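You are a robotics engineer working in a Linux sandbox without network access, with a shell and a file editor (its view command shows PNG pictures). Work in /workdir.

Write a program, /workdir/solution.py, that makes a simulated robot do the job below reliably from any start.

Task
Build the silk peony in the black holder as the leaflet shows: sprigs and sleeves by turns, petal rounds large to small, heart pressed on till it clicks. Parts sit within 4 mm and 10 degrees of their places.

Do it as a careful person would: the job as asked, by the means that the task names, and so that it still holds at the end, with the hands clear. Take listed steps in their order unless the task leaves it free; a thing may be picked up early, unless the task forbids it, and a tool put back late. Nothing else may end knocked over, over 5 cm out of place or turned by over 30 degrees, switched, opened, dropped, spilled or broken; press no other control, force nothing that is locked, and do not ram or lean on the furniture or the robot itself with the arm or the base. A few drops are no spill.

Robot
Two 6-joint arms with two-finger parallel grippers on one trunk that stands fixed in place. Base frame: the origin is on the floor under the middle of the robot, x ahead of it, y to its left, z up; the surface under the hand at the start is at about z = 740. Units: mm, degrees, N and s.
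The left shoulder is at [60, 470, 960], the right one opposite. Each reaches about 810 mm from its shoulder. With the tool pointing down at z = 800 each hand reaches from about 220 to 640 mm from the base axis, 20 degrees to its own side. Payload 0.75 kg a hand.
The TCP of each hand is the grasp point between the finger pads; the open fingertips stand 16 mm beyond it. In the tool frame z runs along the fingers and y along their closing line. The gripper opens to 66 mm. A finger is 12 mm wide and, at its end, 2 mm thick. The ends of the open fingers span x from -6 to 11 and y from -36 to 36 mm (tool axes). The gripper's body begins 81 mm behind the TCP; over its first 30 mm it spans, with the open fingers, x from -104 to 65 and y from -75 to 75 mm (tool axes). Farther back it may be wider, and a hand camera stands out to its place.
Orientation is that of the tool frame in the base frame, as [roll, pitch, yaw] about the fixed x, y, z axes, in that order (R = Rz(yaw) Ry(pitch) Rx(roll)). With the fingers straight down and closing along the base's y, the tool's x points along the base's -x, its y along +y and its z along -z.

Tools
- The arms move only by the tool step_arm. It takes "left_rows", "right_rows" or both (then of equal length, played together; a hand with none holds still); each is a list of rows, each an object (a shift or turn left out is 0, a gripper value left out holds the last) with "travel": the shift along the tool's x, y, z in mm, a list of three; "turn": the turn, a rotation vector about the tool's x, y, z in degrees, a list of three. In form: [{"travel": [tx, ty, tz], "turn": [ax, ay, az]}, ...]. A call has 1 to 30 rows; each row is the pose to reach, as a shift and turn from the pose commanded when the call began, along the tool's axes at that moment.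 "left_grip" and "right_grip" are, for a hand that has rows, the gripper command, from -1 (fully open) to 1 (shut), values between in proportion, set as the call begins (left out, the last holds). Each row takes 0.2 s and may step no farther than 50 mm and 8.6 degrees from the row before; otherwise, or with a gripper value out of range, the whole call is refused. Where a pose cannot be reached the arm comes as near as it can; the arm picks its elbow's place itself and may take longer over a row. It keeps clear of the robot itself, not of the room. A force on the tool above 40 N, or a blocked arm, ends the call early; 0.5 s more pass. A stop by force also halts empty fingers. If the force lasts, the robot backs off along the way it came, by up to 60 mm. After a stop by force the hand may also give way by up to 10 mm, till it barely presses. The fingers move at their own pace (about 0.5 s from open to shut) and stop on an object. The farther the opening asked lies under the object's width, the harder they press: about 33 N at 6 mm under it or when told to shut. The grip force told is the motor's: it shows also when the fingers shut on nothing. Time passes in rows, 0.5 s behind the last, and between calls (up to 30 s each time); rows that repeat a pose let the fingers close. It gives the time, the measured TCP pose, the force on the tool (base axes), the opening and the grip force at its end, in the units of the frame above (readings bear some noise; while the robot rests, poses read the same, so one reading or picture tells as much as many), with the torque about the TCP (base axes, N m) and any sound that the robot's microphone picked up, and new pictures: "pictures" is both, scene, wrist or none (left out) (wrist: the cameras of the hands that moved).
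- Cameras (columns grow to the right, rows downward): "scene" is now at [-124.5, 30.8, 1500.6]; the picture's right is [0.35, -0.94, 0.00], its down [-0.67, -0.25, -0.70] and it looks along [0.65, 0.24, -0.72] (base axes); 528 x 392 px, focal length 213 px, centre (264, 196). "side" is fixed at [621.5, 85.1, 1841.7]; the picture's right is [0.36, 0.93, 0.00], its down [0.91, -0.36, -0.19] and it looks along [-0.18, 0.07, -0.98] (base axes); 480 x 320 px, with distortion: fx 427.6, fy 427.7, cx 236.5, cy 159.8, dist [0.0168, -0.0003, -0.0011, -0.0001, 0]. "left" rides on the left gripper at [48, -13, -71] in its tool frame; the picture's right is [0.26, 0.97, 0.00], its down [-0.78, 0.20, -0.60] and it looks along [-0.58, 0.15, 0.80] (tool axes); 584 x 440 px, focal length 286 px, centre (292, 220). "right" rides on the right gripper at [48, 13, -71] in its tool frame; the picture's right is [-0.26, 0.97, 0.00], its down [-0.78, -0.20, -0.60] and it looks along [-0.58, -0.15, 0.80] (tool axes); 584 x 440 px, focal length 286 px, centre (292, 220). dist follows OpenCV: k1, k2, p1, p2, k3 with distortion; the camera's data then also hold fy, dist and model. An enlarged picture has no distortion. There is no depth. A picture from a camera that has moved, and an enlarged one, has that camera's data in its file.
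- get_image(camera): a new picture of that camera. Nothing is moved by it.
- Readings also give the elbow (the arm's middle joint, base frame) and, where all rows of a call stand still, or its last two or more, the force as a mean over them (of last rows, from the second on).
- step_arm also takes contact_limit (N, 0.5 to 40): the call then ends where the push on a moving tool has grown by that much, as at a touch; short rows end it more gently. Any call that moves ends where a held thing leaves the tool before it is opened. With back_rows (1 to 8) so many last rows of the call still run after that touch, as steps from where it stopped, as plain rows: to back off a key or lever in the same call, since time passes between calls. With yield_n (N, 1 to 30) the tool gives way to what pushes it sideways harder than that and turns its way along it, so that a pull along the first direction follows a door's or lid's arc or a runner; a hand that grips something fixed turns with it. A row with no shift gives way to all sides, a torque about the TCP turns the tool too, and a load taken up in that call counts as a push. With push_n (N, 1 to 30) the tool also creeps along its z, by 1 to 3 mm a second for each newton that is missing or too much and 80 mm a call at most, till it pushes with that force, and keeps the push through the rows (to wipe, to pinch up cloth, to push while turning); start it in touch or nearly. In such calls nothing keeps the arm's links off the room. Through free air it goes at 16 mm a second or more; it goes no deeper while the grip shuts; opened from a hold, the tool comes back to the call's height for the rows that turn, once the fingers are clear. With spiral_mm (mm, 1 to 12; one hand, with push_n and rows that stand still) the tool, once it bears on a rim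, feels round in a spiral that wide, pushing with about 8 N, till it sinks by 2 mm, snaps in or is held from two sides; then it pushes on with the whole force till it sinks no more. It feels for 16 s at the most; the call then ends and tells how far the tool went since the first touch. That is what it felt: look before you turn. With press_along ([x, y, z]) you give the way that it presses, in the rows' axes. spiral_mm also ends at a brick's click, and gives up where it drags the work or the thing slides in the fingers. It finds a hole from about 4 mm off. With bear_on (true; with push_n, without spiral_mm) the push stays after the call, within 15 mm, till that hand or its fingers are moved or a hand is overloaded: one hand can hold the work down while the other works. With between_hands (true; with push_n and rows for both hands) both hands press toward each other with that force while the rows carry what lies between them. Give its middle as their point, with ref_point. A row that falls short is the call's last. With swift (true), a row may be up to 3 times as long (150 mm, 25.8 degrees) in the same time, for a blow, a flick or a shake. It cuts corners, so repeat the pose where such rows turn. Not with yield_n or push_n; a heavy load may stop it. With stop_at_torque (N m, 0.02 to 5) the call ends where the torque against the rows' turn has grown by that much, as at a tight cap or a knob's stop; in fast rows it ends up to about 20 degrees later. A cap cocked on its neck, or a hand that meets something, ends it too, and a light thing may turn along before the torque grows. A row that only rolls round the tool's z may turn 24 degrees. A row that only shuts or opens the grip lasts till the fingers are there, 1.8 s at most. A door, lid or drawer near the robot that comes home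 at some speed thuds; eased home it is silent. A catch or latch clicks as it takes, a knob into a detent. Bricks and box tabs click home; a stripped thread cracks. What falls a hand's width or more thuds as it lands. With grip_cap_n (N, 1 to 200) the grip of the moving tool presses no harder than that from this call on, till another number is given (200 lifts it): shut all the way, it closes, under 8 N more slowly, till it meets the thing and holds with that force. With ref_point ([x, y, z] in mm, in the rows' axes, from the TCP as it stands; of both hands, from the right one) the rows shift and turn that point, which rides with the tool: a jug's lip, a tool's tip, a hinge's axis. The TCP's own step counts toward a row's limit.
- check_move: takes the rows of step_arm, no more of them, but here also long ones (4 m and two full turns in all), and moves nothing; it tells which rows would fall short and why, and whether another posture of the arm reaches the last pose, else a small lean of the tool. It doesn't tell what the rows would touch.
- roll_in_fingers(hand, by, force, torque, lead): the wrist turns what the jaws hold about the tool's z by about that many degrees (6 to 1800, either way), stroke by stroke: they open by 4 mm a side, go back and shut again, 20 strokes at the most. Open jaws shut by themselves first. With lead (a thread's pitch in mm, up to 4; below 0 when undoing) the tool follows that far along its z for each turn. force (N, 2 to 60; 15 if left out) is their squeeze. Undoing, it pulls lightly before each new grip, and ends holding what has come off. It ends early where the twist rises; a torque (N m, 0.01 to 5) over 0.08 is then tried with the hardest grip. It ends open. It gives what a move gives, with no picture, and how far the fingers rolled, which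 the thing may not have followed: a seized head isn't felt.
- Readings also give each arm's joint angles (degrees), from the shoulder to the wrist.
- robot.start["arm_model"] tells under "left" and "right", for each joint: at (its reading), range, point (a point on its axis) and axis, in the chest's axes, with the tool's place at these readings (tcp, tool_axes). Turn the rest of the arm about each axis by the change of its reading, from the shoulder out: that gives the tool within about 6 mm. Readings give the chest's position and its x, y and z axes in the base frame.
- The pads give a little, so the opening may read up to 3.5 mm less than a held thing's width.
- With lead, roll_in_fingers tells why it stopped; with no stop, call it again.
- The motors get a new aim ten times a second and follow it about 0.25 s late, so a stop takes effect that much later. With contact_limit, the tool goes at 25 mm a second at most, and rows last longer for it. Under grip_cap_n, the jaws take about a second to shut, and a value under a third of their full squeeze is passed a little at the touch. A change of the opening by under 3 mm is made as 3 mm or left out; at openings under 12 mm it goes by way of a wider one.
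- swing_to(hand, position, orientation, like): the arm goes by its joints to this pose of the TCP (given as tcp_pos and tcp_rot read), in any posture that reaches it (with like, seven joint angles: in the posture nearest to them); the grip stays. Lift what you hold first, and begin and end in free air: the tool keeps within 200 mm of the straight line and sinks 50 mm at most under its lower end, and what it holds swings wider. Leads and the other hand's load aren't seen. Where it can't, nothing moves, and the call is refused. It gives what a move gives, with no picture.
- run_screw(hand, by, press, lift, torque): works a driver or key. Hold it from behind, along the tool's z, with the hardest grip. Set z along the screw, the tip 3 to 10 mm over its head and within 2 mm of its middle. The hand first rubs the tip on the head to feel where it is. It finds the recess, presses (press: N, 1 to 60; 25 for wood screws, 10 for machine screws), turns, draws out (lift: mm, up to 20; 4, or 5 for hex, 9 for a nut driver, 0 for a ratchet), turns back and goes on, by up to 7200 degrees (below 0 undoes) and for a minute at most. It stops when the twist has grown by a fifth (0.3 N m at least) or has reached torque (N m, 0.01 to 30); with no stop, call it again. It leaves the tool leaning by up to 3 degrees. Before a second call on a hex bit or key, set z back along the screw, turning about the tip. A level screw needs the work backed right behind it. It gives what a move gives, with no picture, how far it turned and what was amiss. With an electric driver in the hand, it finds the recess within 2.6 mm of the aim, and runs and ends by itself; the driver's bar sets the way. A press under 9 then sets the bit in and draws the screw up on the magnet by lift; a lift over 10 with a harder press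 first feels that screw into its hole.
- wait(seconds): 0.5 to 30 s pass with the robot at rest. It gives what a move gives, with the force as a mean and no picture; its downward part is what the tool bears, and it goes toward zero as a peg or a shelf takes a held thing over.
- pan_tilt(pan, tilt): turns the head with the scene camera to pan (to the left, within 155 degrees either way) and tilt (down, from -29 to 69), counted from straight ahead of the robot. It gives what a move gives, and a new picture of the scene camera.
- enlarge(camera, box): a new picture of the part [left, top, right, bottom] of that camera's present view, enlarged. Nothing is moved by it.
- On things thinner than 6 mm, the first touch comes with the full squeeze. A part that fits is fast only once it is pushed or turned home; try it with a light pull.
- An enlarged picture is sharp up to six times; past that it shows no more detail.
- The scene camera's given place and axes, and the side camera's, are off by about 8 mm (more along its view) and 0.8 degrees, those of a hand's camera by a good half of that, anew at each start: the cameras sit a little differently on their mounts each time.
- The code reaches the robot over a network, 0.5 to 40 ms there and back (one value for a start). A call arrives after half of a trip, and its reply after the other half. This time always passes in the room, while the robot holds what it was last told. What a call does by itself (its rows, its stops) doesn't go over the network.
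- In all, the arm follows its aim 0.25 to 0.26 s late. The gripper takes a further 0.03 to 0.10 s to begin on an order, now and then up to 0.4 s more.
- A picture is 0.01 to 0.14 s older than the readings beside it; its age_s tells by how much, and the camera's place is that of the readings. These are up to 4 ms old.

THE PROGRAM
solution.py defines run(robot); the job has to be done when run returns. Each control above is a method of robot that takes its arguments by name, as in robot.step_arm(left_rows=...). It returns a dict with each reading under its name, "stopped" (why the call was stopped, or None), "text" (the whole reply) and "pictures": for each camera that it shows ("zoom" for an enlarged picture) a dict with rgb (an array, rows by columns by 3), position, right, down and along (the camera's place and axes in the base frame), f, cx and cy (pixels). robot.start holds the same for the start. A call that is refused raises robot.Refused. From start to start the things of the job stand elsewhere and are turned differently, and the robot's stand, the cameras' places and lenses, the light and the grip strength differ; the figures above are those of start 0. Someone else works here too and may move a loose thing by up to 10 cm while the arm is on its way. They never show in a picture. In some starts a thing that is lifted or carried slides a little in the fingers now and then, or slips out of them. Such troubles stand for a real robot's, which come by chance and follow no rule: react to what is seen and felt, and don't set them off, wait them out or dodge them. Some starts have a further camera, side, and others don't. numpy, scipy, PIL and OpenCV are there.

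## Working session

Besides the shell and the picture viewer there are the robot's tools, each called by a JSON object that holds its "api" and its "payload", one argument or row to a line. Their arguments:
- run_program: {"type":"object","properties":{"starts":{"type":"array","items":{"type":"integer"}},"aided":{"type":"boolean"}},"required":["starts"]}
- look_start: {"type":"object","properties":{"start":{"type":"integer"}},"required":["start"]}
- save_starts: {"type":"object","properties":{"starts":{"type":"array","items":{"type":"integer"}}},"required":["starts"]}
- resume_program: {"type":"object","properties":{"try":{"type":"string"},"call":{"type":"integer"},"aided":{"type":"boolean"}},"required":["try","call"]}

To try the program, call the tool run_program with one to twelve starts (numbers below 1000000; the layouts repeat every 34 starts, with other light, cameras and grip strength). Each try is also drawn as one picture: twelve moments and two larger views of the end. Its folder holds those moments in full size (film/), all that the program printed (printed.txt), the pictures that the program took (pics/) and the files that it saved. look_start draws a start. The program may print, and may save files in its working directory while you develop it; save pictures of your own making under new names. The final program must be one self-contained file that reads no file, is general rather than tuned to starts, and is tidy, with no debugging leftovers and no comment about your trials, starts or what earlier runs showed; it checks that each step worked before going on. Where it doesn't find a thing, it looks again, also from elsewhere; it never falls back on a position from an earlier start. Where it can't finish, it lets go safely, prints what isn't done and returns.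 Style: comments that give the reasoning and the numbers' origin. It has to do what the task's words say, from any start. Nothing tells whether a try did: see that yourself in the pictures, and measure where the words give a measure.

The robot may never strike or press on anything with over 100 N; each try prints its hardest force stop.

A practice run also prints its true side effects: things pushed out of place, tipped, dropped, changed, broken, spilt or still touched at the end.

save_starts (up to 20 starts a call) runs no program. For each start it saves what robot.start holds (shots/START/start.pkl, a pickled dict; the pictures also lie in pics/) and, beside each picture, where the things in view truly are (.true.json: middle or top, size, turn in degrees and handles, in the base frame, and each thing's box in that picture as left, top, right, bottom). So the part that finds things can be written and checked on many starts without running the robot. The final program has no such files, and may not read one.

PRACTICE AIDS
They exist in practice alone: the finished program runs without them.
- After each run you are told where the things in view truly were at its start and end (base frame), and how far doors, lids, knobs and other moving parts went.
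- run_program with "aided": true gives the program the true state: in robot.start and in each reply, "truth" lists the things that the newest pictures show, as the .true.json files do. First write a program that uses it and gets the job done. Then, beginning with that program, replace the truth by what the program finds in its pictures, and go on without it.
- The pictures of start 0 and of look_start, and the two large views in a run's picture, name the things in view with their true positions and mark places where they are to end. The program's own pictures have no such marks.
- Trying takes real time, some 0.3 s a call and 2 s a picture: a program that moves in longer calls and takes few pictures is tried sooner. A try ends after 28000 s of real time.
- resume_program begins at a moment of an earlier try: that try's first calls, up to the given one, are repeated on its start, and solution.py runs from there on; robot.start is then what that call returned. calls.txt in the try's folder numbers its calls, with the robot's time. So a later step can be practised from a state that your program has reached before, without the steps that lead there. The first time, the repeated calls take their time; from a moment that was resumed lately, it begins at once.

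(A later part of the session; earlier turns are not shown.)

```bash
cd /workdir; cat src/50_room.py src/20_arm.py
```

```text
# ---------------------------------------------------------- keeping the hands clear

PAD = np.array([3.7, 0.0, 15.3])        # middle of the fingertips' 10 mm wide end, as the hand cameras show it
FLOWER_RADIUS = 72                      # half a sprig
SPAN = 720                              # how far from its shoulder a leaning hand still takes things off the table


def reach(side, points):
    return norm((points - SHOULDER[side])[..., :2])


def shared(points):
    """Whether both hands get there. That patch is small, and all parts from the right have to pass through it."""
    return np.maximum(reach("left", points), reach("right", points)) < SPAN


def finger_points(opening):
    """Points on the fingers, which widen by 16 and 12 degrees and thicken from 10 mm behind their ends on."""
    return np.array([[x, way * (opening / 2 + thick), PAD[2] - back] for back in (0, 3, 6, 10, 15, 20, 27, 35, 45, 55)
                     for x in np.linspace(-1.4 - 0.29 * back, 8.9 + 0.22 * back, 4)
                     for thick in (0, 2.5 + 0.35 * max(0, back - 10)) for way in (-1, 1)])


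# The gripper's body is a cross: the fingers' rail along y, and a narrower part along x.
BODY = np.array([[x, y, z] for x in np.linspace(-104, 65, 8) for y in np.linspace(-75, 75, 7) for z in (-81, -112, -145)
                 if abs(y) < 30 or abs(x) < 35] + [[48, -13, -62], [48, 13, -62]])


def arm_points(arm, joints, hand):
    """The hand's points (tool axes) and points round the forearm in the base frame, for each set of joint angles."""
    tcp, axes, wrist, elbow = true_chain(arm.side, np.atleast_2d(joints), arm.errors)
    spine = wrist[:, None] + (elbow - wrist)[:, None] * np.linspace(0, 0.8, 9)[:, None]
    forearm = (spine[:, :, None] + 40 * np.r_[np.eye(3), -np.eye(3)]).reshape(len(tcp), -1, 3)
    return np.concatenate([tcp[:, None] + hand @ axes.transpose(0, 2, 1), forearm], 1)


class Room:
    """How high things stand on the table, cell by cell of the survey's chart."""

    def __init__(self, survey):
        self.chart = chart = survey.chart
        colours = survey.colours
        bare = survey.open & (colours.strength < 0.14) & (colours.light > -0.7)
        even = (abs(colours.blue - colours.red) < 0.08) & (ndimage.gaussian_gradient_magnitude(colours.light, 1.5) < 0.02)
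        self.table = chart.outline(chart.points[tuple(blobs(~grown(~(bare & even), 6), 1)[0].T)])
        # Things may be put where there is no wood, even under a part. The table's edge shows up to 25 mm too near.
        wood = ~grown(~grown(~grown(~(colours["wood"] & survey.open), 1), 13), 12)
        self.spare = ~grown(~self.table, 25) & ~wood
        other = self.table & survey.open & ~bare
        for part in survey.parts:
            for middle, radius, top in part.discs():
                other &= ~chart.outline(cylinder(middle, radius + 5, TABLE, top + 4), survey.eye)
        # Bare wood is the flat pin board or the stem's rest; what else is there is taken to be 40 mm high.
        self.fixed = np.where(grown(~grown(~other, 2), 3), TABLE + 9, TABLE)
        self.fixed[other & grown(~grown(~(other & ~colours["wood"]), 5), 20)] = TABLE + 40
        for cells in blobs(survey.paper, 3000):
            sheet = np.zeros(chart.shape, bool)
            sheet[tuple(cells.T)] = True
            sheet &= self.table[np.maximum(sheet.argmax(0) - 15, 0), np.arange(chart.shape[1])]      # it stands on the table
            if (colours.strength[sheet] > 0.3).sum() > 0.004 * sheet.sum():   # printed, so no wall: 235 mm high, leaning back a little
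                self.fixed = np.maximum(self.fixed, TABLE + np.minimum(5 * np.cumsum(sheet, 0) * sheet, 235))
        self.fixed[[0, -1]] = self.fixed[:, [0, -1]] = TABLE

    def heights(self, discs):
        heights = self.fixed.astype(np.float32)
        for middle, radius, top in discs:
            mask = self.chart.outline(circle(middle, radius))
            heights[mask] = np.maximum(heights[mask], top)
        return Heights(self.chart, heights)


class Heights:
    def __init__(self, chart, heights):
        self.chart, self.exact = chart, heights
        self.wide = cv2.dilate(heights, (disc(16) > 0.5).astype(np.uint8))     # nothing slips between points 25 mm apart

    def gap(self, points, exact=False):
        """Least height of the points over what stands below them, or distance from the robot's trunk."""
        gaps = points[..., 2] - (self.exact if exact else self.wide)[self.chart.index(points)]
        trunk = np.maximum(points[..., 0] - 80, abs(points[..., 1]) - 300)
        beam = np.maximum(points[..., 0] - 140, points[..., 2] - 990)       # it carries the shoulders
        return np.min([gaps, trunk, beam], 0).min(-1)


def clearance(arm, other, heights):
    """A function that gives, for sets of joint angles, the arm's room to the things and to the other arm."""
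    hand = np.r_[BODY, finger_points(arm.opening())[::5], arm.load]
    obstacle = cKDTree(arm_points(other, other.joints(), np.r_[BODY, finger_points(other.opening()), other.load])[0])

    def room_at(joints):
        points = arm_points(arm, joints, hand)
        return np.minimum(heights.gap(points), obstacle.query(points, distance_upper_bound=80)[0].min(-1) - 15)

    return room_at


def plan_path(start, goal, room_at):
    """Corners in joint space of a free way from start to goal, by random trees from both ends; None if none is found."""

    def advance(a, b):
        # A rising arm sags up to 20 mm under its command, so 35 mm are kept; near an end, where it is slow, less.
        joints = np.linspace(a, b, int(abs(b - a).max() / 2) + 2)
        gone, left = norm(joints[:, :3] - start[:3]), norm(joints[:, :3] - goal[:3])
        free = (room_at(joints) > np.minimum(np.minimum(first + 2 * gone, 5 + 2 * left), 35)) | (np.minimum(gone, left) < 2.5)
        return b if free.all() else joints[max(0, free.argmin() - 2)]

    def grow(tree, target):
        way = min(tree, key=lambda way: norm((way[-1] - target) * weights))
        tree.append(way + [advance(way[-1], target)])
        return tree[-1]

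    def shorten(way):
        corners = [way[0]]
        while len(way) > 1:
            way = way[next((k for k in range(len(way) - 1, 1, -1) if advance(way[0], way[k]) is way[k]), 1):]
            corners.append(way[0])
        return corners

    random, weights = np.random.default_rng(0), np.array([1, 1, 1, 0.3, 0.5, 0.2])
    first = np.clip(room_at(start)[0], -30, 5)      # an arm that starts within the margins only has to draw away
    if advance(start, goal) is goal:
        return [goal]
    trees, ways = ([[start]], [[goal]]), []
    for count in range(600):
        target = start + (goal - start) * random.uniform() + random.normal(size=6) * [15, 20, 20, 5, 10, 5]
        one = grow(trees[count % 2], np.clip(target, np.r_[JOINT_LOW[:4], 15, JOINT_LOW[5]], JOINT_HIGH))
        other = grow(trees[1 - count % 2], one[-1])
        if other[-1] is one[-1]:
            ways.append(shorten(other + one[-2::-1] if count % 2 else one + other[-2::-1]))
            if len(ways) == 8:
                break
    return min(ways, key=lambda way: norm(np.diff(way, axis=0) * weights).sum())[1:] if ways else None


# -------------------------------------------------------------------- grasps

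# Height of the fingertips over the part's underside, its width there, the opening to come down with, and the squeeze.
# The calyx's sepals leave only the top of its hub free, and a hard squeeze wedges the fingers on them.
# The stamen ring is held by its filaments.
GRIP = {"round": (3.8, 13, 21, 200), "sprig": (3.5, 13, 22, 200), "sleeve": (11, 11, 24, 200), "calyx": (8.5, 13, 18, 12),
        "stamen": (10, 21, 30, 10), "heart": (11, 16, 27, 200), "stem": (52, 11, 36, 200)}
STEEPEST = {70: 30, 84: 34, 98: 40, 122: 55}        # the most that fingers in a cup can lean without touching its rim; else 43
# The two smallest cups leave no room for fingers round their hubs. They are held by the rim, 9 mm up the fingers.
OUTSIDE = {42: (18, 40, 54, 10), 56: (22, 54, 66, 10)}
# A tipped calyx is pinched by its sepals, only to set it up again. Fingers across a lying stamen ring must leave its hub in sight.
TOPPLED = {"calyx": (3, 30, 50, 10), "stamen": (13, 21, 30, 10)}


class Grasp:
    """The fingers close level, leaning by tilt toward yaw; their point offset (tool axes) comes to point."""

    def __init__(self, part, yaw, tilt):
        self.yaw, self.tilt, self.axes = yaw, tilt, lean(yaw, tilt)
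        grip = TOPPLED[part.kind] if part.kind in TOPPLED and part.lying() else OUTSIDE.get(part.width, GRIP[part.kind])
        self.height, self.width, self.opening, self.force = grip
        axis, self.point = part.axis, part.top - part.axis * (HUB_HEIGHT[part.kind] - self.height)
        if part.lying():                # the fingertips reach past its axis, as far as the table lets them
            self.offset = PAD - [0, 0, 5 if part.kind == "stem" and self.point[2] > STEM_REST - 4 else 2]
            if part.kind == "sleeve" and axis @ self.axes[:, 2] > 0:
                axis = -axis
        elif part.width in OUTSIDE:
            self.offset = PAD - [0, 0, 9]
        else:                           # the lower corner of a leaning fingertip stays close to that height
            drop = 0.7 if part.kind == "calyx" else 1.8
            self.offset = PAD + [np.sign(tilt) * np.clip(5.2 - drop / max(abs(np.sin(np.radians(tilt))), 0.1), 0, 3), 0, 0]
        self.tcp = self.point - self.axes @ self.offset
        # A toppled part can be taken in one way only, so the fingers may then brush a leaf, which is charted 3 mm too high.
        self.room = -5 if part.lying() and part.kind != "stem" else 0.5
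        self.up = unit(self.axes.T @ axis * [1, 0, 1])      # the part's axis and the middle of its underside, in tool axes
        self.foot = self.offset - self.up * self.height

    def upright(self, yaw, askew=0):
        """Tool axes that hold the part upright, or leaning by askew with the hand."""
        return lean(yaw, np.degrees(np.arctan2(-self.up[0], -self.up[2])) + askew)




# ------------------------------------------------------------------ pictures

class View:
    """A picture with the best known place of its camera."""

    def __init__(self, picture, place, axes):
        self.covered, self.joints = None, 0     # of a hand's camera: mask of the fingers, and the arm's joint angles
        self.rgb, self.focal = picture["rgb"], picture["f"]
        self.centre = np.array([picture["cx"], picture["cy"]]) - 0.5     # pixel middles count from 0
        self.place, self.axes = place, axes
        self.size = np.array(self.rgb.shape[1::-1])

    def depth(self, points):
        return (points - self.place) @ self.axes[:, 2]

    def pixel(self, points):
        local = (np.asarray(points, float) - self.place) @ self.axes
        return self.centre + self.focal * local[..., :2] / np.maximum(local[..., 2:], 1.0)

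    def ray(self, pixel):
        flat = (np.asarray(pixel, float) - self.centre) / self.focal
        return unit(np.concatenate([flat, np.ones_like(flat[..., :1])], -1) @ self.axes.T)

    def on_level(self, pixel, z):
        ray = self.ray(pixel)
        return self.place + ray * ((z - self.place[2]) / ray[..., 2:])

    def clear(self, pixel):
        return 1 if self.covered is None else 1 - cv2.remap(self.covered.astype(np.uint8), pixel, None, cv2.INTER_NEAREST)

    def shows(self, points, margin=0):
        pixel = self.pixel(points)
        return ((pixel >= margin) & (pixel <= self.size - 1 - margin)).all(-1)


def told_pose(picture):
    axes = np.array([picture["right"], picture["down"], picture["along"]], float).T
    return np.array(picture["position"], float), Rotation.from_matrix(axes).as_matrix()


def enlarge_box(view, point, width):
    """A box of the picture's own shape round point, about width mm wide there; six times is the sharp limit."""
    half = view.size / 2 * np.clip(width * view.focal / view.depth(point) / view.size[0], 1 / 6, 1)
    middle = np.clip(view.pixel(point), half, view.size - half)
    return [int(round(v)) for v in np.r_[middle - half, middle + half]]


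# ---------------------------------------------------------------------- arms

def true_chain(side, joints, errors):
    """forward() with the arm's errors: six joint offsets, then the shift and the turn of its foot."""
    tcp, axes, wrist, elbow = forward(side, joints + errors[:6])
    foot, shoulder = turn(errors[9:12]), SHOULDER[side]
    tcp, wrist, elbow = ((point - shoulder) @ foot.T + shoulder + errors[6:9] for point in (tcp, wrist, elbow))
    return tcp, foot @ axes, wrist, elbow


class Link:
    """The robot, its last reply that had readings, and whether a click has been heard with no pop after it."""

    def __init__(self, robot):
        self.robot, self.reply, self.clicked = robot, robot.start, False

    def move(self, control, **arguments):
        self.reply = getattr(self.robot, control)(**arguments)
        if sound := re.search("heard:.*(snap|click|pop)", self.reply["text"]):
            self.clicked = sound[1] != "pop"
        return self.reply


class Arm:
    """One arm. Poses in and out are true ones; errors (see calibrate) leads from the readings to them."""

    def __init__(self, link, side):
        self.link, self.robot, self.side = link, link.robot, side
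        self.errors = np.zeros(18)          # 12 for true_chain, then the shift and turn of the camera on the hand
        self.command = self.read()          # rows count from the commanded pose, so it is followed here
        self.load = np.zeros((0, 3))        # points on what the hand holds, in tool axes
        self.white = self.covered = self.corners = None     # see calibrate
        tcp, axes = self.command
        place, camera = told_pose(self.robot.start["pictures"][side])
        self.mount = axes.T @ (place - tcp), axes.T @ camera

    def value(self, name):
        return self.link.reply[f"{self.side}_{name}"]

    def read(self):
        angles = Rotation.from_euler("xyz", self.value("tcp_rot"), degrees=True)
        return np.array(self.value("tcp_pos"), float), angles.as_matrix()

    def joints(self, pose=None):
        """Joint angles of a read pose, which is told more finely than the angles are."""
        return inverse(self.side, *(pose or self.read()), np.delete(self.value("joint angles"), 2))

    def pose(self):
        return true_chain(self.side, self.joints(), self.errors)[:2]

    def point(self, offset):
        tcp, axes = self.pose()
        return tcp + axes @ offset

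    def outward(self, point):
        return heading(azimuth_of(point - SHOULDER[self.side]))

    def opening(self):
        return self.value("gripper_width")

    def solve(self, tcp, axes):
        """The joint readings for a true pose; None if it is out of reach or the wrist would be nearly straight."""
        foot, shoulder = turn(self.errors[9:12]), SHOULDER[self.side]
        tcp = foot.T @ (tcp - self.errors[6:9] - shoulder) + shoulder
        joints = inverse(self.side, tcp, foot.T @ axes) - self.errors[:6]
        return joints if (joints > JOINT_LOW).all() and (joints < JOINT_HIGH).all() and joints[4] > 12 else None

    def camera_on_hand(self, errors):
        return self.mount[0] + errors[12:15], turn(errors[15:18]) @ self.mount[1]

    def camera(self, joints, errors=None):
        errors = self.errors if errors is None else errors
        (tcp, axes), (place, turned) = true_chain(self.side, joints, errors)[:2], self.camera_on_hand(errors)
        return tcp + axes @ place, axes @ turned

    def sees(self, joints, points, margin=2):
        """Whether the camera would show all the points in that posture, so many pixels off its fingers and its edge."""
        picture, fingers = self.robot.start["pictures"][self.side], finger_points(self.opening())
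        view, hand = View(picture, *self.camera(joints)), View(picture, *self.camera_on_hand(self.errors))
        outlines = [cv2.convexHull(hand.pixel(fingers[way * fingers[:, 1] > 0]).astype(np.float32)) for way in (-1, 1)]
        return view.shows(points, margin).all() and all(cv2.pointPolygonTest(outline, pixel.tolist(), True) < -margin
                                                        for outline in outlines for pixel in view.pixel(points))

    def view(self, picture):
        place, camera = told_pose(picture)
        axes = camera @ self.mount[1].T
        joints = self.joints((place - axes @ self.mount[0], axes))
        view = View(picture, *self.camera(joints))
        view.joints = joints
        return view

    def look(self, point=None, width=None):
        """A new picture of the hand's camera; with point and width, enlarged to that many mm round the point."""
        if point is None:
            return self.view(self.robot.get_image(camera=self.side)["pictures"][self.side])
        whole = View(self.robot.start["pictures"][self.side], *self.camera(self.joints()))
        return self.view(self.robot.enlarge(camera=self.side, box=enlarge_box(whole, point, width))["pictures"]["zoom"])

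    def play(self, poses, grip=None, **options):
        """Command these read poses, one a row."""
        for first in range(0, len(poses), 30):
            (tcp, axes), rows = self.command, poses[first:first + 30]
            options[f"{self.side}_rows"] = [{"travel": (axes.T @ (p - tcp)).tolist(), "turn": turn_of(axes.T @ a).tolist()} for p, a in rows]
            if grip is not None:
                options[f"{self.side}_grip"] = grip
            reply = self.link.move("step_arm", **options)
            if reply["stopped"] or "out of reach" in reply["text"]:     # a row that falls short is the call's last
                log("SHORT", len(rows), re.findall(r"out of reach.*", reply["text"]))
                self.command = self.read()
                raise Trouble(f"the {self.side} arm stopped short: {reply['stopped'] or 'out of reach'}")
            self.command = rows[-1]

    def settle(self):
        """After a stop the commanded pose is known only roughly; a move to an absolute pose makes it exact again."""
        tcp, axes = self.command
        angles = Rotation.from_matrix(axes).as_euler("xyz", degrees=True)
        self.link.move("swing_to", hand=self.side, position=tcp.tolist(), orientation=angles.tolist(), like=self.value("joint angles"))

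    def follow(self, corners, pace=40):
        """Go straight in joint space through the corners, at most pace mm and 7 degrees a row, easing in and out."""
        corners = np.array([self.joints(self.command), *corners])
        fine = np.concatenate([np.linspace(a, b, 40) for a, b in zip(corners, corners[1:])])
        tcp, axes = forward(self.side, fine)[:2]
        steps = np.maximum(norm(np.diff(tcp, axis=0)) / pace, norm(turn_of(axes[:-1].transpose(0, 2, 1) @ axes[1:])) / 7)
        along = np.r_[0, np.cumsum(steps)]
        speeds = np.r_[0.3, 0.6, np.ones(int(max(0, np.ceil(along[-1] - 1.9)))), 0.6, 0.3, 0.1]
        marks = np.cumsum(speeds) / speeds.sum() * along[-1]
        rows = np.stack([np.interp(marks, along, column) for column in fine.T], -1)
        self.play(list(zip(*forward(self.side, rows)[:2])))

    def shift(self, travel, rotation=(0, 0, 0), pace=10, **options):
        """Move the command by a shift and a turn (base axes), short of a straight elbow and of the shoulder's stop at 70 degrees."""
        tcp, axes = self.command
        travel, rotation = np.asarray(travel, float), np.asarray(rotation, float)
        count = int(max(1, np.ceil(norm(travel) / pace), np.ceil(norm(rotation) / 5)))
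        poses = []
        for part in np.arange(1, count + 1) / count:
            place, turned = tcp + travel * part, turn(rotation * part) @ axes
            wrist = place - HAND * turned[:, 2] - SHOULDER[self.side]
            place = place - unit(wrist) * max(0, norm(wrist) - 605)
            joints = self.joints((place, turned))
            forearm = place - HAND * turned[:, 2] - forward(self.side, np.r_[joints[0], min(joints[1], 69.8), joints[2:]])[3]
            poses.append((place - forearm + FOREARM * unit(forearm), turned))
        self.play(poses, **options)

    def leave(self, travel):
        """Move by travel from where the tool is, whatever lead the command has built up."""
        self.shift(travel + (self.read()[0] - self.command[0]) * UP, pace=14)

    def set_opening(self, width, **options):
        self.play([self.command], grip=1 - width / 33, **options)

    def approach(self, offset, point, axes=None, **options):
        """Shift the command by what the tool point offset still lacks to point; the joints' lag carries over."""
        tcp, now = self.pose()
        axes = now if axes is None else axes
        self.shift(point - tcp - axes @ offset, turn_of(axes @ now.T), **options)
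        return point - self.point(offset)
```

```bash
cd /workdir; cat src/10_base.py src/35_close.py; cat tools/state.py; cat tools/b2.sh; cat dev/r1.py dev/r3.py dev/f1.py; ls runs | tail -30
```

```text
import copy
import itertools
import re

import cv2
import numpy as np
from scipy import ndimage
from scipy.optimize import least_squares
from scipy.spatial import cKDTree
from scipy.spatial.transform import Rotation

TABLE = 740.0
UP = np.array([0.0, 0.0, 1.0])


class Trouble(Exception):
    """A step that could not be done; the text says which and why."""


# ------------------------------------------------------------------ geometry

def turn(vector):
    """Rotation matrix (or matrices) of a rotation vector in degrees."""
    return Rotation.from_rotvec(np.array(vector, float), degrees=True).as_matrix()


def turn_of(matrix):
    return Rotation.from_matrix(matrix).as_rotvec(degrees=True)


def norm(vector):
    return np.linalg.norm(vector, axis=-1)


def unit(vector):
    return np.asarray(vector, float) / norm(vector)[..., None]


def heading(azimuth):
    return np.array([np.cos(np.radians(azimuth)), np.sin(np.radians(azimuth)), 0.0])


def azimuth_of(vector):
    return np.degrees(np.arctan2(vector[1], vector[0]))


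def wrap(angle, period=360.0):
    return (angle + period / 2) % period - period / 2


def at_height(point, z):
    return np.array([point[0], point[1], z], float)


def lean(yaw, tilt):
    """Tool axes with the fingers down and leaning toward the azimuth yaw, the hand camera behind them."""
    return turn([0, 0, yaw]) @ turn([0, -tilt, 0]) @ np.diag([-1.0, 1.0, -1.0])


# ---------------------------------------------------------------- kinematics
# Link lengths and joint ranges are those of robot.start["arm_model"]; the third of its seven joints is locked.

SHOULDER = {"left": np.array([60.0, 470.0, 960.0]), "right": np.array([60.0, -470.0, 960.0])}
MIRROR = {"left": -1.0, "right": 1.0}
UPPER_ARM = np.array([60.0, 0.0, 300.0])
FOREARM, HAND = 300.0, 200.0
FLANGE = np.array([[0, 0, 1.0], [0, 1, 0], [-1, 0, 0]])
# The elbow is straight at 11 degrees; 22 costs only 3 mm of reach and leaves room to correct.
JOINT_LOW = np.array([-165.0, -95.0, 22.0, -160.0, -100.0, -160.0])
JOINT_HIGH = np.array([165.0, 68.5, 160.0, 160.0, 120.0, 160.0])


def about(axis, angle):
    """Rotation matrices about a coordinate axis, for an array of angles."""
    cos, sin = np.cos(np.radians(angle)), np.sin(np.radians(angle))
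    i, j = (axis + 1) % 3, (axis + 2) % 3
    matrix = np.zeros(np.shape(angle) + (3, 3))
    matrix[..., axis, axis] = 1
    matrix[..., i, i] = matrix[..., j, j] = cos
    matrix[..., i, j], matrix[..., j, i] = -sin, sin
    return matrix


def forward(side, joints):
    """TCP, tool axes, wrist and elbow for one set of joint angles or for an array of them."""
    q, mirror = np.moveaxis(np.asarray(joints, float), -1, 0), MIRROR[side]
    axes = about(2, mirror * q[0]) @ about(1, q[1])
    elbow = SHOULDER[side] + axes @ UPPER_ARM
    axes = axes @ about(1, q[2] - 90)
    wrist = elbow + FOREARM * axes[..., 0]
    axes = axes @ about(0, mirror * q[3]) @ about(1, q[4]) @ about(0, mirror * q[5])
    return wrist + HAND * axes[..., 0], axes @ FLANGE, wrist, elbow


def inverse(side, tcp, axes, near=None):
    """Joint angles, elbow up; the wrist is bent down unless near asks otherwise. Too far gives a straight elbow."""
    mirror, upper = MIRROR[side], norm(UPPER_ARM)
    wrist = tcp - HAND * axes[:, 2] - SHOULDER[side]
    waist = azimuth_of(wrist)
    bend = np.arccos(np.clip((wrist @ wrist - upper ** 2 - FOREARM ** 2) / (2 * upper * FOREARM), -1, 1))
    kink = np.arctan2(UPPER_ARM[0], UPPER_ARM[2])
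    inner = np.arctan2(FOREARM * np.sin(bend), upper + FOREARM * np.cos(bend))
    shoulder = np.degrees(np.arctan2(norm(wrist[:2]), wrist[2]) - inner - kink)
    elbow = np.degrees(bend + kink)
    rest = (about(2, waist) @ about(1, shoulder + elbow - 90)).T @ axes @ FLANGE.T
    roll, pitch, spin = np.degrees([np.arctan2(rest[1, 0], -rest[2, 0]), np.arccos(np.clip(rest[0, 0], -1, 1)),
                                    np.arctan2(rest[0, 1], rest[0, 2])])
    plain = np.array([mirror * waist, shoulder, elbow, mirror * roll, pitch, mirror * spin])
    flipped = np.r_[plain[:3], wrap(plain[3] + 180), -pitch, wrap(plain[5] + 180)]
    if near is not None and norm(flipped - near) < norm(plain - near):
        return flipped
    return plain
# ------------------------------------------------------------ close pictures

def summit(score, cell, span):
    """The middle of the peak at cell, to a fraction of a cell."""
    near = score[cell[0] - span:cell[0] + span + 1, cell[1] - span:cell[1] + span + 1]
    return np.array(cell) - span + ndimage.center_of_mass(np.maximum(near - 0.9 * near.max(), 0))


def match_hole(view, white, part, window, middle):
    """Pixel of a dark spot in a ring of the part's colour, within window mm of middle; None if there is none.

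    The picture is drawn onto the hub's level face, where the hole is round again."""
    step = 0.25 if window < 15 else 0.4
    chart = Chart(middle - window - 18, middle + window + 18, middle[2], step)
    rgb, seen = chart.draw([view])
    colours = Colours(rgb, white, 0.3 / step)
    hole, rim = (6, 10.5) if part.kind == "holder" else (2.5, 5.2)
    ring = disc(rim / step, (hole + 0.5) / step)
    dark = mean_over(colours.light, disc((hole - 0.2) / step))
    score = mean_over(colours.light, ring) - dark
    red, blue = mean_over(colours.red, ring), mean_over(colours.blue, ring)
    if part.kind == "round":
        cup = mean_over(colours.red, disc(17 / step, 12 / step))
        fits = (blue < -0.08) & (red < cup - 0.04)
        if view.place[2] > middle[2] + 30:      # from above the cup lies all round it, and its colour tells the rounds apart
            fits &= abs(np.log((abs(cup) + 0.2) / (CUP_RED[part.width] + 0.2))) < 0.3
    elif part.kind in ("holder", "stamen"):
        fits = (blue < (-0.3 if part.kind == "stamen" else -0.12)) & (red > 0)      # glare pales the brass
    else:
        fits = (blue < -0.2) & (red < (0.05 if part.kind == "heart" else -0.15))
    # An edge or a shadow is dark on one side only; a hole is darker than every side of its ring.
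    smooth, reach = cv2.GaussianBlur(colours.light, (0, 0), 0.7 / step), (hole + rim) / 2 / step
    least = np.min([ndimage.shift(smooth, way[:2], order=0, mode="nearest") for way in circle(0, reach, 8)], 0) - dark
    fits &= (least > 0.08) & ~grown(~seen, rim / step) & (norm(chart.points - middle) < window)
    if not fits.any():
        return None
    cell = np.unravel_index(np.where(fits, score + least, 0).argmax(), chart.shape)
    return view.pixel(chart.point(summit(score, cell, int(1.5 / step))))


def find_hole(view, white, part, window):
    """Pixel of the hole in the top of a standing part; None unless the view looks well down on it."""
    if view.shows(part.top) and unit(part.top - view.place)[2] < -0.6:
        return match_hole(view, white, part, window, part.top)
    return None


# The ends that are found by their outline: radius at each height, counted from the end.
ENDS = {"wire": ((1.1, 0), (2.1, -2.5), (2.1, -4)), "stem": ((4.5, 0), (5.5, 2), (5.5, 8)),
        "stamen": ((6.5, 0), (6.5, 5)), "heart": ((6, 0), (6, 6))}


def find_end(view, white, kind, end, window):
    """Pixel of such an end, which is upright: its outline must be filled with its colour, and have none round it."""
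    step, sight, length = 0.1, end - view.place, abs(ENDS[kind][-1][1])
    span, across = np.arange(-window - 10, window + 10, step), unit(np.cross(sight, UP))
    points = end + span[:, None, None] * UP + span[:, None] * across
    colours = Colours(cv2.remap(view.rgb, view.pixel(points).astype(np.float32), None, cv2.INTER_LINEAR), white, 1.5)
    if kind in ("stamen", "heart"):
        tint = (colours["gold"] | colours["lime"]) & (colours.strength > 0.4)
    else:
        tint = np.clip(np.minimum(-colours.red, -colours.blue) / 0.15, 0, 1)
    squash = np.array([1, sight[2] / norm(sight[:2])])      # how a level circle appears on this upright plane
    outline = np.concatenate([circle(0, radius)[:, :2] * squash + [0, height] for radius, height in ENDS[kind]])
    rod = cv2.fillConvexPoly(np.zeros((161, 161), np.uint8), cv2.convexHull(np.rint(80 + outline / step).astype(np.int32)), 1) > 0
    near = abs(np.arange(-80, 81) * step)[:, None] < length
    score = mean_over(tint, np.float32(rod & near)) - mean_over(tint, np.float32(grown(rod, 1.5 / step) & ~rod & near))
    cell = np.unravel_index(np.where(norm(points - end) < window, score, 0).argmax(), score.shape)
    if score[cell] < 0.35:
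        return None
    return view.pixel(end + (span[0] + step * summit(score, cell, 5)) @ np.array([UP, across]))


def triangulate(views, pixels):
    """The point that the views show in these pixels, and how far it is from the farthest of their rays."""
    places, rays = np.array([view.place for view in views]), np.array([view.ray(pixel) for view, pixel in zip(views, pixels)])
    across = np.eye(3) - np.einsum("ki,kj->kij", rays, rays)
    point = np.linalg.solve(across.sum(0), np.einsum("kij,kj->i", across, places))
    return point, norm(np.einsum("kij,kj->ki", across, point - places)).max()


# Outlines of the small parts: radius at each height.
PROFILE = {"sleeve": ((5.5, 0), (5.5, 22)), "stem": ((4.5, 0), (5.5, 2), (5.5, 60), (4.5, 62)), "stamen": ((6.5, 0), (11.2, 14.5), (10.4, 15.8)),
           "heart": ((6, 0), (8.2, 11), (8.2, 13.4), (5.8, 15.6), (3, 16.6), (0, 17)), "calyx": ((6.5, 0), (15.5, 9.5), (6.5, 12))}


def fit_outline(views, white, part):
    """Top and axis of a small part, however it lies, from its outline in several views; and the mean miss in mm."""
    shape = np.concatenate([circle(UP * (height - HUB_HEIGHT[part.kind] / 2), radius) for radius, height in PROFILE[part.kind]])
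    middle, ways, reaches, centres = part.top - part.axis * HUB_HEIGHT[part.kind] / 2, circle(0, 1)[:, :2], [], []
    for view in views:
        colours, scale = Colours(view.rgb, white, 1.5), view.focal / view.depth(middle)
        mask = {"stamen": colours["gold"], "heart": colours["lime"] & (colours.strength > 0.4)}.get(part.kind, colours["green"])
        if part.kind == "stamen" and mask.any():        # without its paler reflection in varnished wood
            mask &= colours.strength > 0.53 * np.percentile(colours.strength[mask], 90)
        mask = ~grown(~grown(mask, 0.7 * scale), 0.7 * scale)
        if part.kind == "stem":         # without its wire
            mask &= grown(~grown(~mask, 3.5 * scale), 5 * scale)
        patches = [cells[:, ::-1] for cells in blobs(mask, 50 * scale ** 2)]
        if not patches:
            return None, None, np.inf
        pixels = min(patches, key=lambda pixels: norm(pixels.mean(0) - view.pixel(middle)))
        reaches.append((pixels @ ways.T).max(0))
        centres.append(pixels.mean(0))
    middle = triangulate(views, centres)[0]

    def misses(values):             # place, turn, and the arm's play of some 2 mm between the first view and the last
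        points, play = values[:3] + shape @ turn([*values[3:5], 0]).T, values[5:]
        return np.concatenate([((view.pixel(points + play * (view is views[0])) @ ways.T).max(0) - reach) * view.depth(middle) / view.focal
                               for view, reach in zip(views, reaches)] + [0.3 * play])

    fits = [least_squares(misses, np.r_[middle, start[:2], 0, 0, 0], loss="soft_l1", f_scale=0.4, x_scale=[1, 1, 1, 5, 5, 1, 1, 1], ftol=1e-3)
            for start in [np.ones(2), np.array([178, 1]), *circle(0, 90, 6)]]
    best = min(fits, key=lambda fit: fit.cost)
    axis = turn([*best.x[3:5], 0])[:, 2]
    if part.kind in ("sleeve", "stem") and axis @ (part.axis + 0.1 * UP) < 0:       # their ends are alike
        axis = -axis
    return best.x[:3] + axis * HUB_HEIGHT[part.kind] / 2, axis, abs(best.fun).mean()


# state(run): calibration of a logged run
exec(open('/workdir/tools/env.py').read())
import base64,pickle,re,zlib
def dump(*a): pass
def state(run,D=None):
    D=D or load(run); L=open(f'/workdir/runs/{run}/log.txt').read()
    S=[r for r in D if r[0]=='state']
    if S: return S[0][1],D
    vals=np.array(re.search(r'calibrated \S+ \[.*?\] \[(.*?)\]',L,re.S)[1].split(),float)
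    told=told_pose([r for r in D if r[0]=='pan_tilt'][0][3]['pictures']['scene'])
    tiles=[View(r[3]['pictures']['zoom'],*told) for r in D if r[0]=='enlarge' and r[2]['camera']=='scene'][:8]
    tip=[r[2] for r in D if r[0]=='foot' and r[3]!='stem']
    start={k:v for k,v in D[0][1].items() if k!='truth'}; start['pictures']={k:dict(v,rgb=np.zeros_like(v['rgb'])) for k,v in start['pictures'].items()}
    tip=tip[0] if tip else None
    return dict(errors=vals[:36].reshape(2,18),white={r[2]:r[5] for r in D if r[0]=='view'},start=start,scene=(told[0]+vals[36:39],turn(vals[39:42])@told[1]),
                swhite=table_colour(tiles),tip=tip,ring=None if tip is None else at_height(tip,780)),D
class Still:
    Refused=KeyError
    def __init__(s,start): s.start=start
def offline(run,done,first):
    "Florist as it stood after the survey whose first tile is call first"
    st,D=state(run); B=Florist(Still(st['start'])); B.scene,B.white,B.tip,B.ring,B.done=st['scene'],st['swhite'],st['tip'],st['ring'],done
    for arm,e in zip(B.arms,st['errors']): arm.errors=e; arm.white=st['white'][arm.side]
    B.link.reply=[r[3] for r in D if r[0] in('step_arm','swing_to') and r[1]<first][-1]
    B.survey([View(r[3]['pictures']['zoom'],*B.scene) for r in D if r[0]=='enlarge' and first<=r[1]<first+8]); return B,D
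def views(D,*calls):
    out=[]
    for c in calls:
        p=[r for r in D if r[0] in('enlarge','get_image') and r[1]==c][0]; v=[r for r in D if r[0]=='view' and r[1]==c][0]
        out.append(View(list(p[3]['pictures'].values())[0],v[3],v[4]))
    return out,v[5]
if sys.argv[0].endswith('state.py'):
    st,D=state(sys.argv[1]); st=dict(st,done=int(sys.argv[2]))
    open('/workdir/dev/r.py','w').write('import base64,zlib\nST=pickle.loads(zlib.decompress(base64.b64decode(%r)))\n'%base64.b64encode(zlib.compress(pickle.dumps(st)))+'''
def resumed(robot):
    robot.start=ST['start']; dump('state',ST)
    B=Florist(robot); B.link.move('wait',seconds=0.5)
    B.scene,B.white,B.tip,B.ring,B.done=ST['scene'],ST['swhite'],ST['tip'],ST['ring'],ST['done']
    for arm,e in zip(B.arms,ST['errors']): arm.errors=e; arm.white=ST['white'][arm.side]; arm.settle()
    B.survey(B.scene_views())
    return B
''')
cd /workdir; cat src/[0-9]*.py src/dev_head.py "$@" > solution.py; python3 -m py_compile solution.py
def main(robot):
    B=resumed(robot)
    while B.done<len(STEPS): B.attempt(B.step)
    log('DONE')
def run(robot): guarded(main,robot)
def main(robot):
    B=resumed(robot); end=min(len(STEPS),B.done+1)
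    while B.done<end: B.attempt(B.step)
    log('DONE')
def run(robot): guarded(main,robot)
main=run
def print(*a): log('PRINT',*a)
def run(robot): guarded(main,robot)
058_start174
058_start175
059_start161
060_start161
061_start161
062_start161
063_start210
063_start211
063_start212
063_start213
063_start214
063_start215
063_start216
063_start217
063_start218
063_start219
063_start220
063_start221
064_start247
064_start250
064_start253
064_start256
064_start257
064_start259
064_start260
064_start261
064_start262
064_start264
064_start265
064_start267
```

```bash
cd /workdir; cat tools/f.sh tools/s.sh; cat tools/pics.py; cat src/dev_head.py; sed -n 1,80p src/30_survey.py
```

```text
# f.sh run from to [exclude] [width]
cd /workdir; awk -v a=$2 -v b=$3 '/^[0-9]+ [0-9]+s/{on=($1>=a && $1<=b)} on' runs/$1/log.txt | grep -v -E "${4:-watch|enter|above|led|confirm|survey}" | cut -c1-${5:-200}
# summary of a batch
cd /workdir; for d in runs/$1_*; do echo "== $d: $(grep -c gripped $d/log.txt) grips, last $(grep confirm $d/log.txt | tail -1 | cut -d' ' -f4-)"; grep -E "TROUBLE|Error|Trouble:|DONE|PRINT|HEARD|SHORT|NOT" $d/log.txt | grep -v 'raise ' | cut -c1-${3:-150} | tail -n ${2:-8}; done
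# usage: pics.py run cols scale camera from to [rot]
exec(open('/workdir/tools/env.py').read())
run,cols,sc,cam=sys.argv[1],int(sys.argv[2]),float(sys.argv[3]),sys.argv[4]
sel=set()
for a in sys.argv[5].split(','):
    a=[int(v) for v in a.split('-')]; sel|=set(range(a[0],a[-1]+1))
gain=float(sys.argv[6]) if len(sys.argv)>6 else 1
ims=[]
for r in load(run):
    if r[0] in('enlarge','get_image') and r[1] in sel and cam in('any',r[2]['camera']):
        p=list(r[3]['pictures'].values())[0]; I=p['rgb']
        if p['down'][2]>0.3 and abs(p['along'][2])<.7: I=I[::-1,::-1]
        I=np.clip(I*gain,0,255).astype(np.uint8); cv2.putText(I,str(r[1]),(4,28),0,1,(255,255,0),2); ims.append(I)
sheet(ims,cols,scale=sc); print(len(ims))
import pickle, time, traceback
np.set_printoptions(precision=2, suppress=True, linewidth=220)
class Rec:
    n=0; t=0
    def __init__(s,robot): s.r=robot; s.start=robot.start; s.Refused=robot.Refused; dump('start',pack(robot.start))
    def __getattr__(s,name):
        def call(**k):
            r=getattr(s.r,name)(**k); Rec.n+=1; Rec.t=r.get('time',Rec.t)
            if 'heard' in r.get('text',''): log('HEARD',[l for l in r['text'].split('\n') if 'heard' in l])
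            dump(name,Rec.n,{a:b for a,b in k.items() if 'rows' not in a},pack(r)); return r
        return call
def log(*a):
    with open('log.txt','a') as f: f.write(f'{Rec.n} {Rec.t:.0f}s '+' '.join(str(x) for x in a)+'\n')
def pack(r):
    r=dict(r)
    r['pictures']={k:dict(v,rgb=cv2.imencode('.png',v['rgb'])[1].tobytes()) for k,v in r.get('pictures',{}).items()}
    return r
def dump(tag,*a):
    with open('data.pkl','ab') as f: pickle.dump((tag,)+a,f)
_view=Arm.view
def view(self,picture):
    v=_view(self,picture); dump('view',Rec.n,self.side,v.place,v.axes,self.white); return v
Arm.view=view
def guarded(f,robot):
    try: f(Rec(robot))
    except Exception: log(traceback.format_exc()[-900:])
# ------------------------------------------------------------------ the kit
# Sizes in mm, measured on the parts. Every part but the heart has a 5 mm hole through its hub.

CUP_HEIGHT = {122: 13, 112: 23, 98: 28, 84: 29, 70: 27, 56: 23, 42: 19}                 # by the round's width
CUP_RED = {122: 0.06, 112: 0.21, 98: 0.41, 84: 0.67, 70: 1.1, 56: 1.44, 42: 1.2}        # Colours.red near its hub
HUB_HEIGHT = {"round": 7.5, "sprig": 8.5, "sleeve": 22, "calyx": 12, "stamen": 7, "heart": 16, "holder": 40, "stem": 62}
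HUB_RADIUS = {"round": 6.5, "sprig": 6.5, "sleeve": 5.5, "calyx": 6.5, "stamen": 6.5, "heart": 6, "stem": 5.5}
TIPPED = 49                                     # degrees by which the calyx leans when it rests on two of its sepals
STEM_REST, TIP = TABLE + 17, TABLE + 246        # heights of the stem on its rest, and of its tip once it stands

# The leaflet's steps, as kind and width, and the height of the topmost hub after each. The stem's thick foot ends at 72 mm.
STEPS = ([("stem", 0)] + [("sprig", 0), ("sleeve", 0)] * 3 + [("calyx", 0)] + [("round", width) for width in CUP_HEIGHT]
         + [("stamen", 0), ("heart", 0)])
SEATS = TABLE + 72 + np.cumsum([0] + [HUB_HEIGHT[kind] for kind, _ in STEPS[1:]])


class Part:
    """A thing on the table. top is the upper middle of its hub, yaw the direction of its length."""

    def __init__(self, kind, top, yaw=0.0, width=0):
        self.kind, self.top, self.yaw, self.width = kind, np.array(top, float), yaw, width
        self.axis = UP

    def __str__(self):
        return f"{self.width} mm petal round" if self.width else self.kind

    def lying(self):
        return self.axis[2] < 0.7

    def moved(self, spot, swing):
        """The same part on a spot of the table, turned by swing. What lay stays lying, but for the calyx."""
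        part = Part(self.kind, spot + UP * HUB_HEIGHT[self.kind], self.yaw + swing, self.width)
        if self.lying() and self.kind != "calyx":
            part.axis = turn([0, 0, swing]) @ self.axis
            part.top = spot + UP * HUB_RADIUS[self.kind] + part.axis * HUB_HEIGHT[self.kind]
        return part

    def distance(self, other):
        """From this part's edge to the other's hub."""
        return min(norm((other.top - middle)[:2]) - radius for middle, radius, _ in self.discs())

    def discs(self):
        """What it takes up, as upright cylinders: middle, radius and height of the top."""
        top = self.top
        if self.kind == "round":
            return [(top, self.width / 2, top[2] - HUB_HEIGHT["round"] + CUP_HEIGHT[self.width])]
        if self.kind == "sprig":
            return [(top, 6.5, top[2])] + [(top + way * along * heading(self.yaw), radius, top[2] + 3) for way in (-1, 1)
                                          for along, radius in ((11, 3), (17, 6), (26, 12), (38, 16), (50, 13), (62, 7))]
        if self.kind == "holder":
            return [(top, 30, top[2]), (top, 50, TABLE + 14)]
        radius, height = {"sleeve": (5.5, 0), "calyx": (16, 0), "stamen": (11, 9), "heart": (8, 0), "stem": (6, 174)}[self.kind]
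        if self.lying():
            return [(top - self.axis * along, radius, top[2] + radius) for along in range(-height, HUB_HEIGHT[self.kind], 4)]
        return [(top, radius, top[2] + height)]


# ------------------------------------------------------------------- colours

class Colours:
    """Logarithmic brightness and colour ratios against the table's own colour, which takes out the light's cast."""

    # Hue (the angle of blue/green over red/green) from, to, and least strength of each material.
    KINDS = {"green": (-155, -116, 0.25), "lime": (-116, -92, 0.17), "gold": (-92, -65, 0.42),
             "wood": (-65, -35, 0.2), "pink": (-5, 72, 0.045)}

    def __init__(self, rgb, white, blur=1.0):
        level = np.log((cv2.GaussianBlur(rgb.astype(np.float32), (0, 0), blur) + 6) / (white + 6)).astype(np.float32)
        self.light = level[..., 1]
        self.red, self.blue = level[..., 0] - level[..., 1], level[..., 2] - level[..., 1]
        self.hue, self.strength = np.degrees(np.arctan2(self.blue, self.red)), np.hypot(self.red, self.blue)

    def __getitem__(self, kind):
        low, high, strength = self.KINDS[kind]
        return (self.hue > low) & (self.hue < high) & (self.strength > strength)


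def disc(radius, inner=-1.0):
    """A disc or ring with soft edges; radii in pixels."""
    span = np.arange(-np.ceil(radius), np.ceil(radius) + 1)
```

```bash
cd /workdir; grep -n -E "blocked|relocate|TROUBLE|survey|draw|PRINT" runs/064_start250/log.txt | cut -c1-330 | head -50
```

```text
1:11 8s survey [('42 mm petal round', [470.0, 9.0, 748.0]), ('122 mm petal round', [627.0, 442.0, 748.0]), ('56 mm petal round', [381.0, 3.0, 748.0]), ('112 mm petal round', [382.0, 324.0, 748.0]), ('98 mm petal round', [393.0, 464.0, 748.0]), ('84 mm petal round', [546.0, 272.0, 748.0]), ('70 mm petal round', [568.0, -13.0, 748
32:69 99s survey [('42 mm petal round', [479.0, 21.0, 748.0]), ('122 mm petal round', [645.0, 468.0, 748.0]), ('56 mm petal round', [387.0, 16.0, 748.0]), ('112 mm petal round', [391.0, 345.0, 748.0]), ('70 mm petal round', [581.0, -1.0, 748.0]), ('84 mm petal round', [561.0, 293.0, 748.0]), ('98 mm petal round', [405.0, 491.0, 
33:69 99s survey [('42 mm petal round', [481.0, 24.0, 748.0]), ('122 mm petal round', [646.0, 471.0, 748.0]), ('56 mm petal round', [389.0, 18.0, 748.0]), ('112 mm petal round', [391.0, 347.0, 748.0]), ('98 mm petal round', [405.0, 493.0, 748.0]), ('70 mm petal round', [582.0, 1.0, 748.0]), ('84 mm petal round', [562.0, 295.0, 7
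36:69 99s blocked 70 mm petal round
37:69 99s draw 70 mm petal round left [583.63   1.21 747.5 ] 70 -20 25
45:93 151s blocked 70 mm petal round
46:93 151s relocate 70 mm petal round left [550.59  62.93 747.5 ] [541.  195.  747.5] -24.68468991555244
74:168 256s relocate stamen right [ 373.   -162.29  747.  ] [ 478. -246.  747.] 29.51129686851433
85:198 301s TROUBLE the sprig is not where it was, or stands on its head
88:214 314s survey [('42 mm petal round', [481.0, 24.0, 748.0]), ('112 mm petal round', [391.0, 347.0, 748.0]), ('56 mm petal round', [389.0, 18.0, 748.0]), ('122 mm petal round', [644.0, 470.0, 748.0]), ('98 mm petal round', [405.0, 493.0, 748.0]), ('42 mm petal round', [538.0, 195.0, 748.0]), ('84 mm petal round', [562.0, 295.
89:214 314s relocate sprig right [ 347.  -199.   748.5] [361.  -57.  748.5] 107.0
140:355 507s relocate sprig right [ 455.  -149.   748.5] [388.  -93.  748.5] 46.0
171:436 624s TROUBLE the sleeve is not where it was, or stands on its head
175:452 636s survey [('42 mm petal round', [481.0, 24.0, 748.0]), ('112 mm petal round', [391.0, 347.0, 748.0]), ('56 mm petal round', [389.0, 18.0, 748.0]), ('122 mm petal round', [645.0, 471.0, 748.0]), ('98 mm petal round', [404.0, 493.0, 748.0]), ('84 mm petal round', [562.0, 295.0, 748.0]), ('sprig', [532.0, -136.0, 748.0])
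199:511 713s relocate sprig right [ 532.  -136.   748.5] [397.  -57.  748.5] 55.0
246:646 898s relocate calyx right [ 423.53 -279.2   752.  ] [370. -57. 752.] 57.693117472528215
360:946 1278s TROUBLE the 84 mm petal round did not go in
364:960 1284s survey [('42 mm petal round', [481.0, 24.0, 748.0]), ('56 mm petal round', [382.0, 25.0, 748.0]), ('stamen', [476.0, -241.0, 747.0]), ('heart', [309.0, -136.0, 756.0]), ('42 mm petal round', [538.0, 195.0, 748.0]), ('holder', [429.0, 150.0, 780.0])] 2
385:1008 1347s TROUBLE the 70 mm petal round cannot be reached
388:1022 1351s survey [('42 mm petal round', [481.0, 24.0, 748.0]), ('56 mm petal round', [382.0, 25.0, 748.0]), ('stamen', [476.0, -241.0, 747.0]), ('heart', [309.0, -136.0, 756.0]), ('42 mm petal round', [538.0, 195.0, 748.0]), ('holder', [429.0, 150.0, 780.0]), ('70 mm petal round', [538.0, 196.0, 748.0])] 3
389:1022 1351s TROUBLE the 70 mm petal round cannot be reached
392:1036 1357s survey [('42 mm petal round', [481.0, 24.0, 748.0]), ('56 mm petal round', [382.0, 25.0, 748.0]), ('stamen', [476.0, -241.0, 747.0]), ('heart', [309.0, -136.0, 756.0]), ('42 mm petal round', [538.0, 195.0, 748.0]), ('holder', [429.0, 150.0, 780.0]), ('70 mm petal round', [538.0, 196.0, 748.0])] 3
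393:1036 1357s TROUBLE the 70 mm petal round cannot be reached
396:1050 1364s survey [('42 mm petal round', [481.0, 24.0, 748.0]), ('56 mm petal round', [382.0, 25.0, 748.0]), ('stamen', [476.0, -241.0, 747.0]), ('heart', [309.0, -136.0, 756.0]), ('42 mm petal round', [538.0, 195.0, 748.0]), ('holder', [429.0, 150.0, 780.0]), ('70 mm petal round', [538.0, 196.0, 748.0])] 3
397:1050 1364s TROUBLE the 70 mm petal round cannot be reached
400:1064 1370s survey [('42 mm petal round', [481.0, 24.0, 748.0]), ('56 mm petal round', [382.0, 25.0, 748.0]), ('stamen', [476.0, -241.0, 747.0]), ('heart', [309.0, -136.0, 756.0]), ('42 mm petal round', [538.0, 195.0, 748.0]), ('holder', [429.0, 150.0, 780.0]), ('70 mm petal round', [538.0, 196.0, 748.0])] 3
401:1064 1370s TROUBLE the 70 mm petal round cannot be reached
404:1078 1376s survey [('42 mm petal round', [481.0, 24.0, 748.0]), ('56 mm petal round', [382.0, 25.0, 748.0]), ('stamen', [476.0, -241.0, 747.0]), ('heart', [309.0, -136.0, 756.0]), ('42 mm petal round', [538.0, 195.0, 748.0]), ('holder', [429.0, 150.0, 780.0]), ('70 mm petal round', [538.0, 196.0, 748.0])] 3
405:1078 1376s TROUBLE the 70 mm petal round cannot be reached
408:1092 1383s survey [('42 mm petal round', [481.0, 24.0, 748.0]), ('56 mm petal round', [382.0, 25.0, 748.0]), ('stamen', [476.0, -241.0, 747.0]), ('heart', [309.0, -136.0, 756.0]), ('42 mm petal round', [538.0, 195.0, 748.0]), ('holder', [429.0, 150.0, 780.0]), ('70 mm petal round', [538.0, 196.0, 748.0])] 3
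409:1092 1383s TROUBLE the 70 mm petal round cannot be reached
412:1106 1389s survey [('42 mm petal round', [481.0, 24.0, 748.0]), ('56 mm petal round', [383.0, 25.0, 748.0]), ('stamen', [476.0, -241.0, 747.0]), ('heart', [309.0, -136.0, 756.0]), ('42 mm petal round', [538.0, 195.0, 748.0]), ('holder', [429.0, 150.0, 780.0]), ('70 mm petal round', [538.0, 196.0, 748.0])] 3
413:1106 1389s TROUBLE the 70 mm petal round cannot be reached
416:1120 1395s survey [('42 mm petal round', [481.0, 24.0, 748.0]), ('56 mm petal round', [382.0, 25.0, 748.0]), ('stamen', [476.0, -242.0, 747.0]), ('heart', [309.0, -136.0, 756.0]), ('42 mm petal round', [538.0, 195.0, 748.0]), ('holder', [429.0, 150.0, 780.0]), ('70 mm petal round', [538.0, 196.0, 748.0])] 3
417:1120 1395s TROUBLE the 70 mm petal round cannot be reached
420:1134 1402s survey [('42 mm petal round', [481.0, 24.0, 748.0]), ('56 mm petal round', [382.0, 25.0, 748.0]), ('stamen', [476.0, -241.0, 747.0]), ('heart', [309.0, -136.0, 756.0]), ('42 mm petal round', [538.0, 195.0, 748.0]), ('holder', [429.0, 150.0, 780.0]), ('70 mm petal round', [538.0, 196.0, 748.0])] 3
421:1134 1402s TROUBLE the 70 mm petal round cannot be reached
424:1148 1408s survey [('42 mm petal round', [481.0, 24.0, 748.0]), ('56 mm petal round', [383.0, 25.0, 748.0]), ('stamen', [476.0, -241.0, 747.0]), ('heart', [309.0, -136.0, 756.0]), ('42 mm petal round', [538.0, 195.0, 748.0]), ('holder', [429.0, 150.0, 780.0]), ('70 mm petal round', [538.0, 196.0, 748.0])] 3
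425:1148 1408s TROUBLE the 70 mm petal round cannot be reached
428:1162 1414s survey [('42 mm petal round', [481.0, 24.0, 748.0]), ('56 mm petal round', [382.0, 25.0, 748.0]), ('stamen', [476.0, -242.0, 747.0]), ('heart', [309.0, -136.0, 756.0]), ('42 mm petal round', [538.0, 195.0, 748.0]), ('holder', [429.0, 150.0, 780.0]), ('70 mm petal round', [538.0, 196.0, 748.0])] 3
429:1162 1414s TROUBLE the 70 mm petal round cannot be reached
432:1176 1421s survey [('42 mm petal round', [481.0, 24.0, 748.0]), ('56 mm petal round', [382.0, 25.0, 748.0]), ('stamen', [476.0, -241.0, 747.0]), ('heart', [309.0, -136.0, 756.0]), ('42 mm petal round', [538.0, 195.0, 748.0]), ('holder', [429.0, 150.0, 780.0]), ('70 mm petal round', [538.0, 196.0, 748.0])] 3
433:1176 1421s PRINT Not finished: the 70 mm petal round cannot be reached. Still to go on: 70 mm petal round, 56 mm petal round, 42 mm petal round, stamen, heart
```

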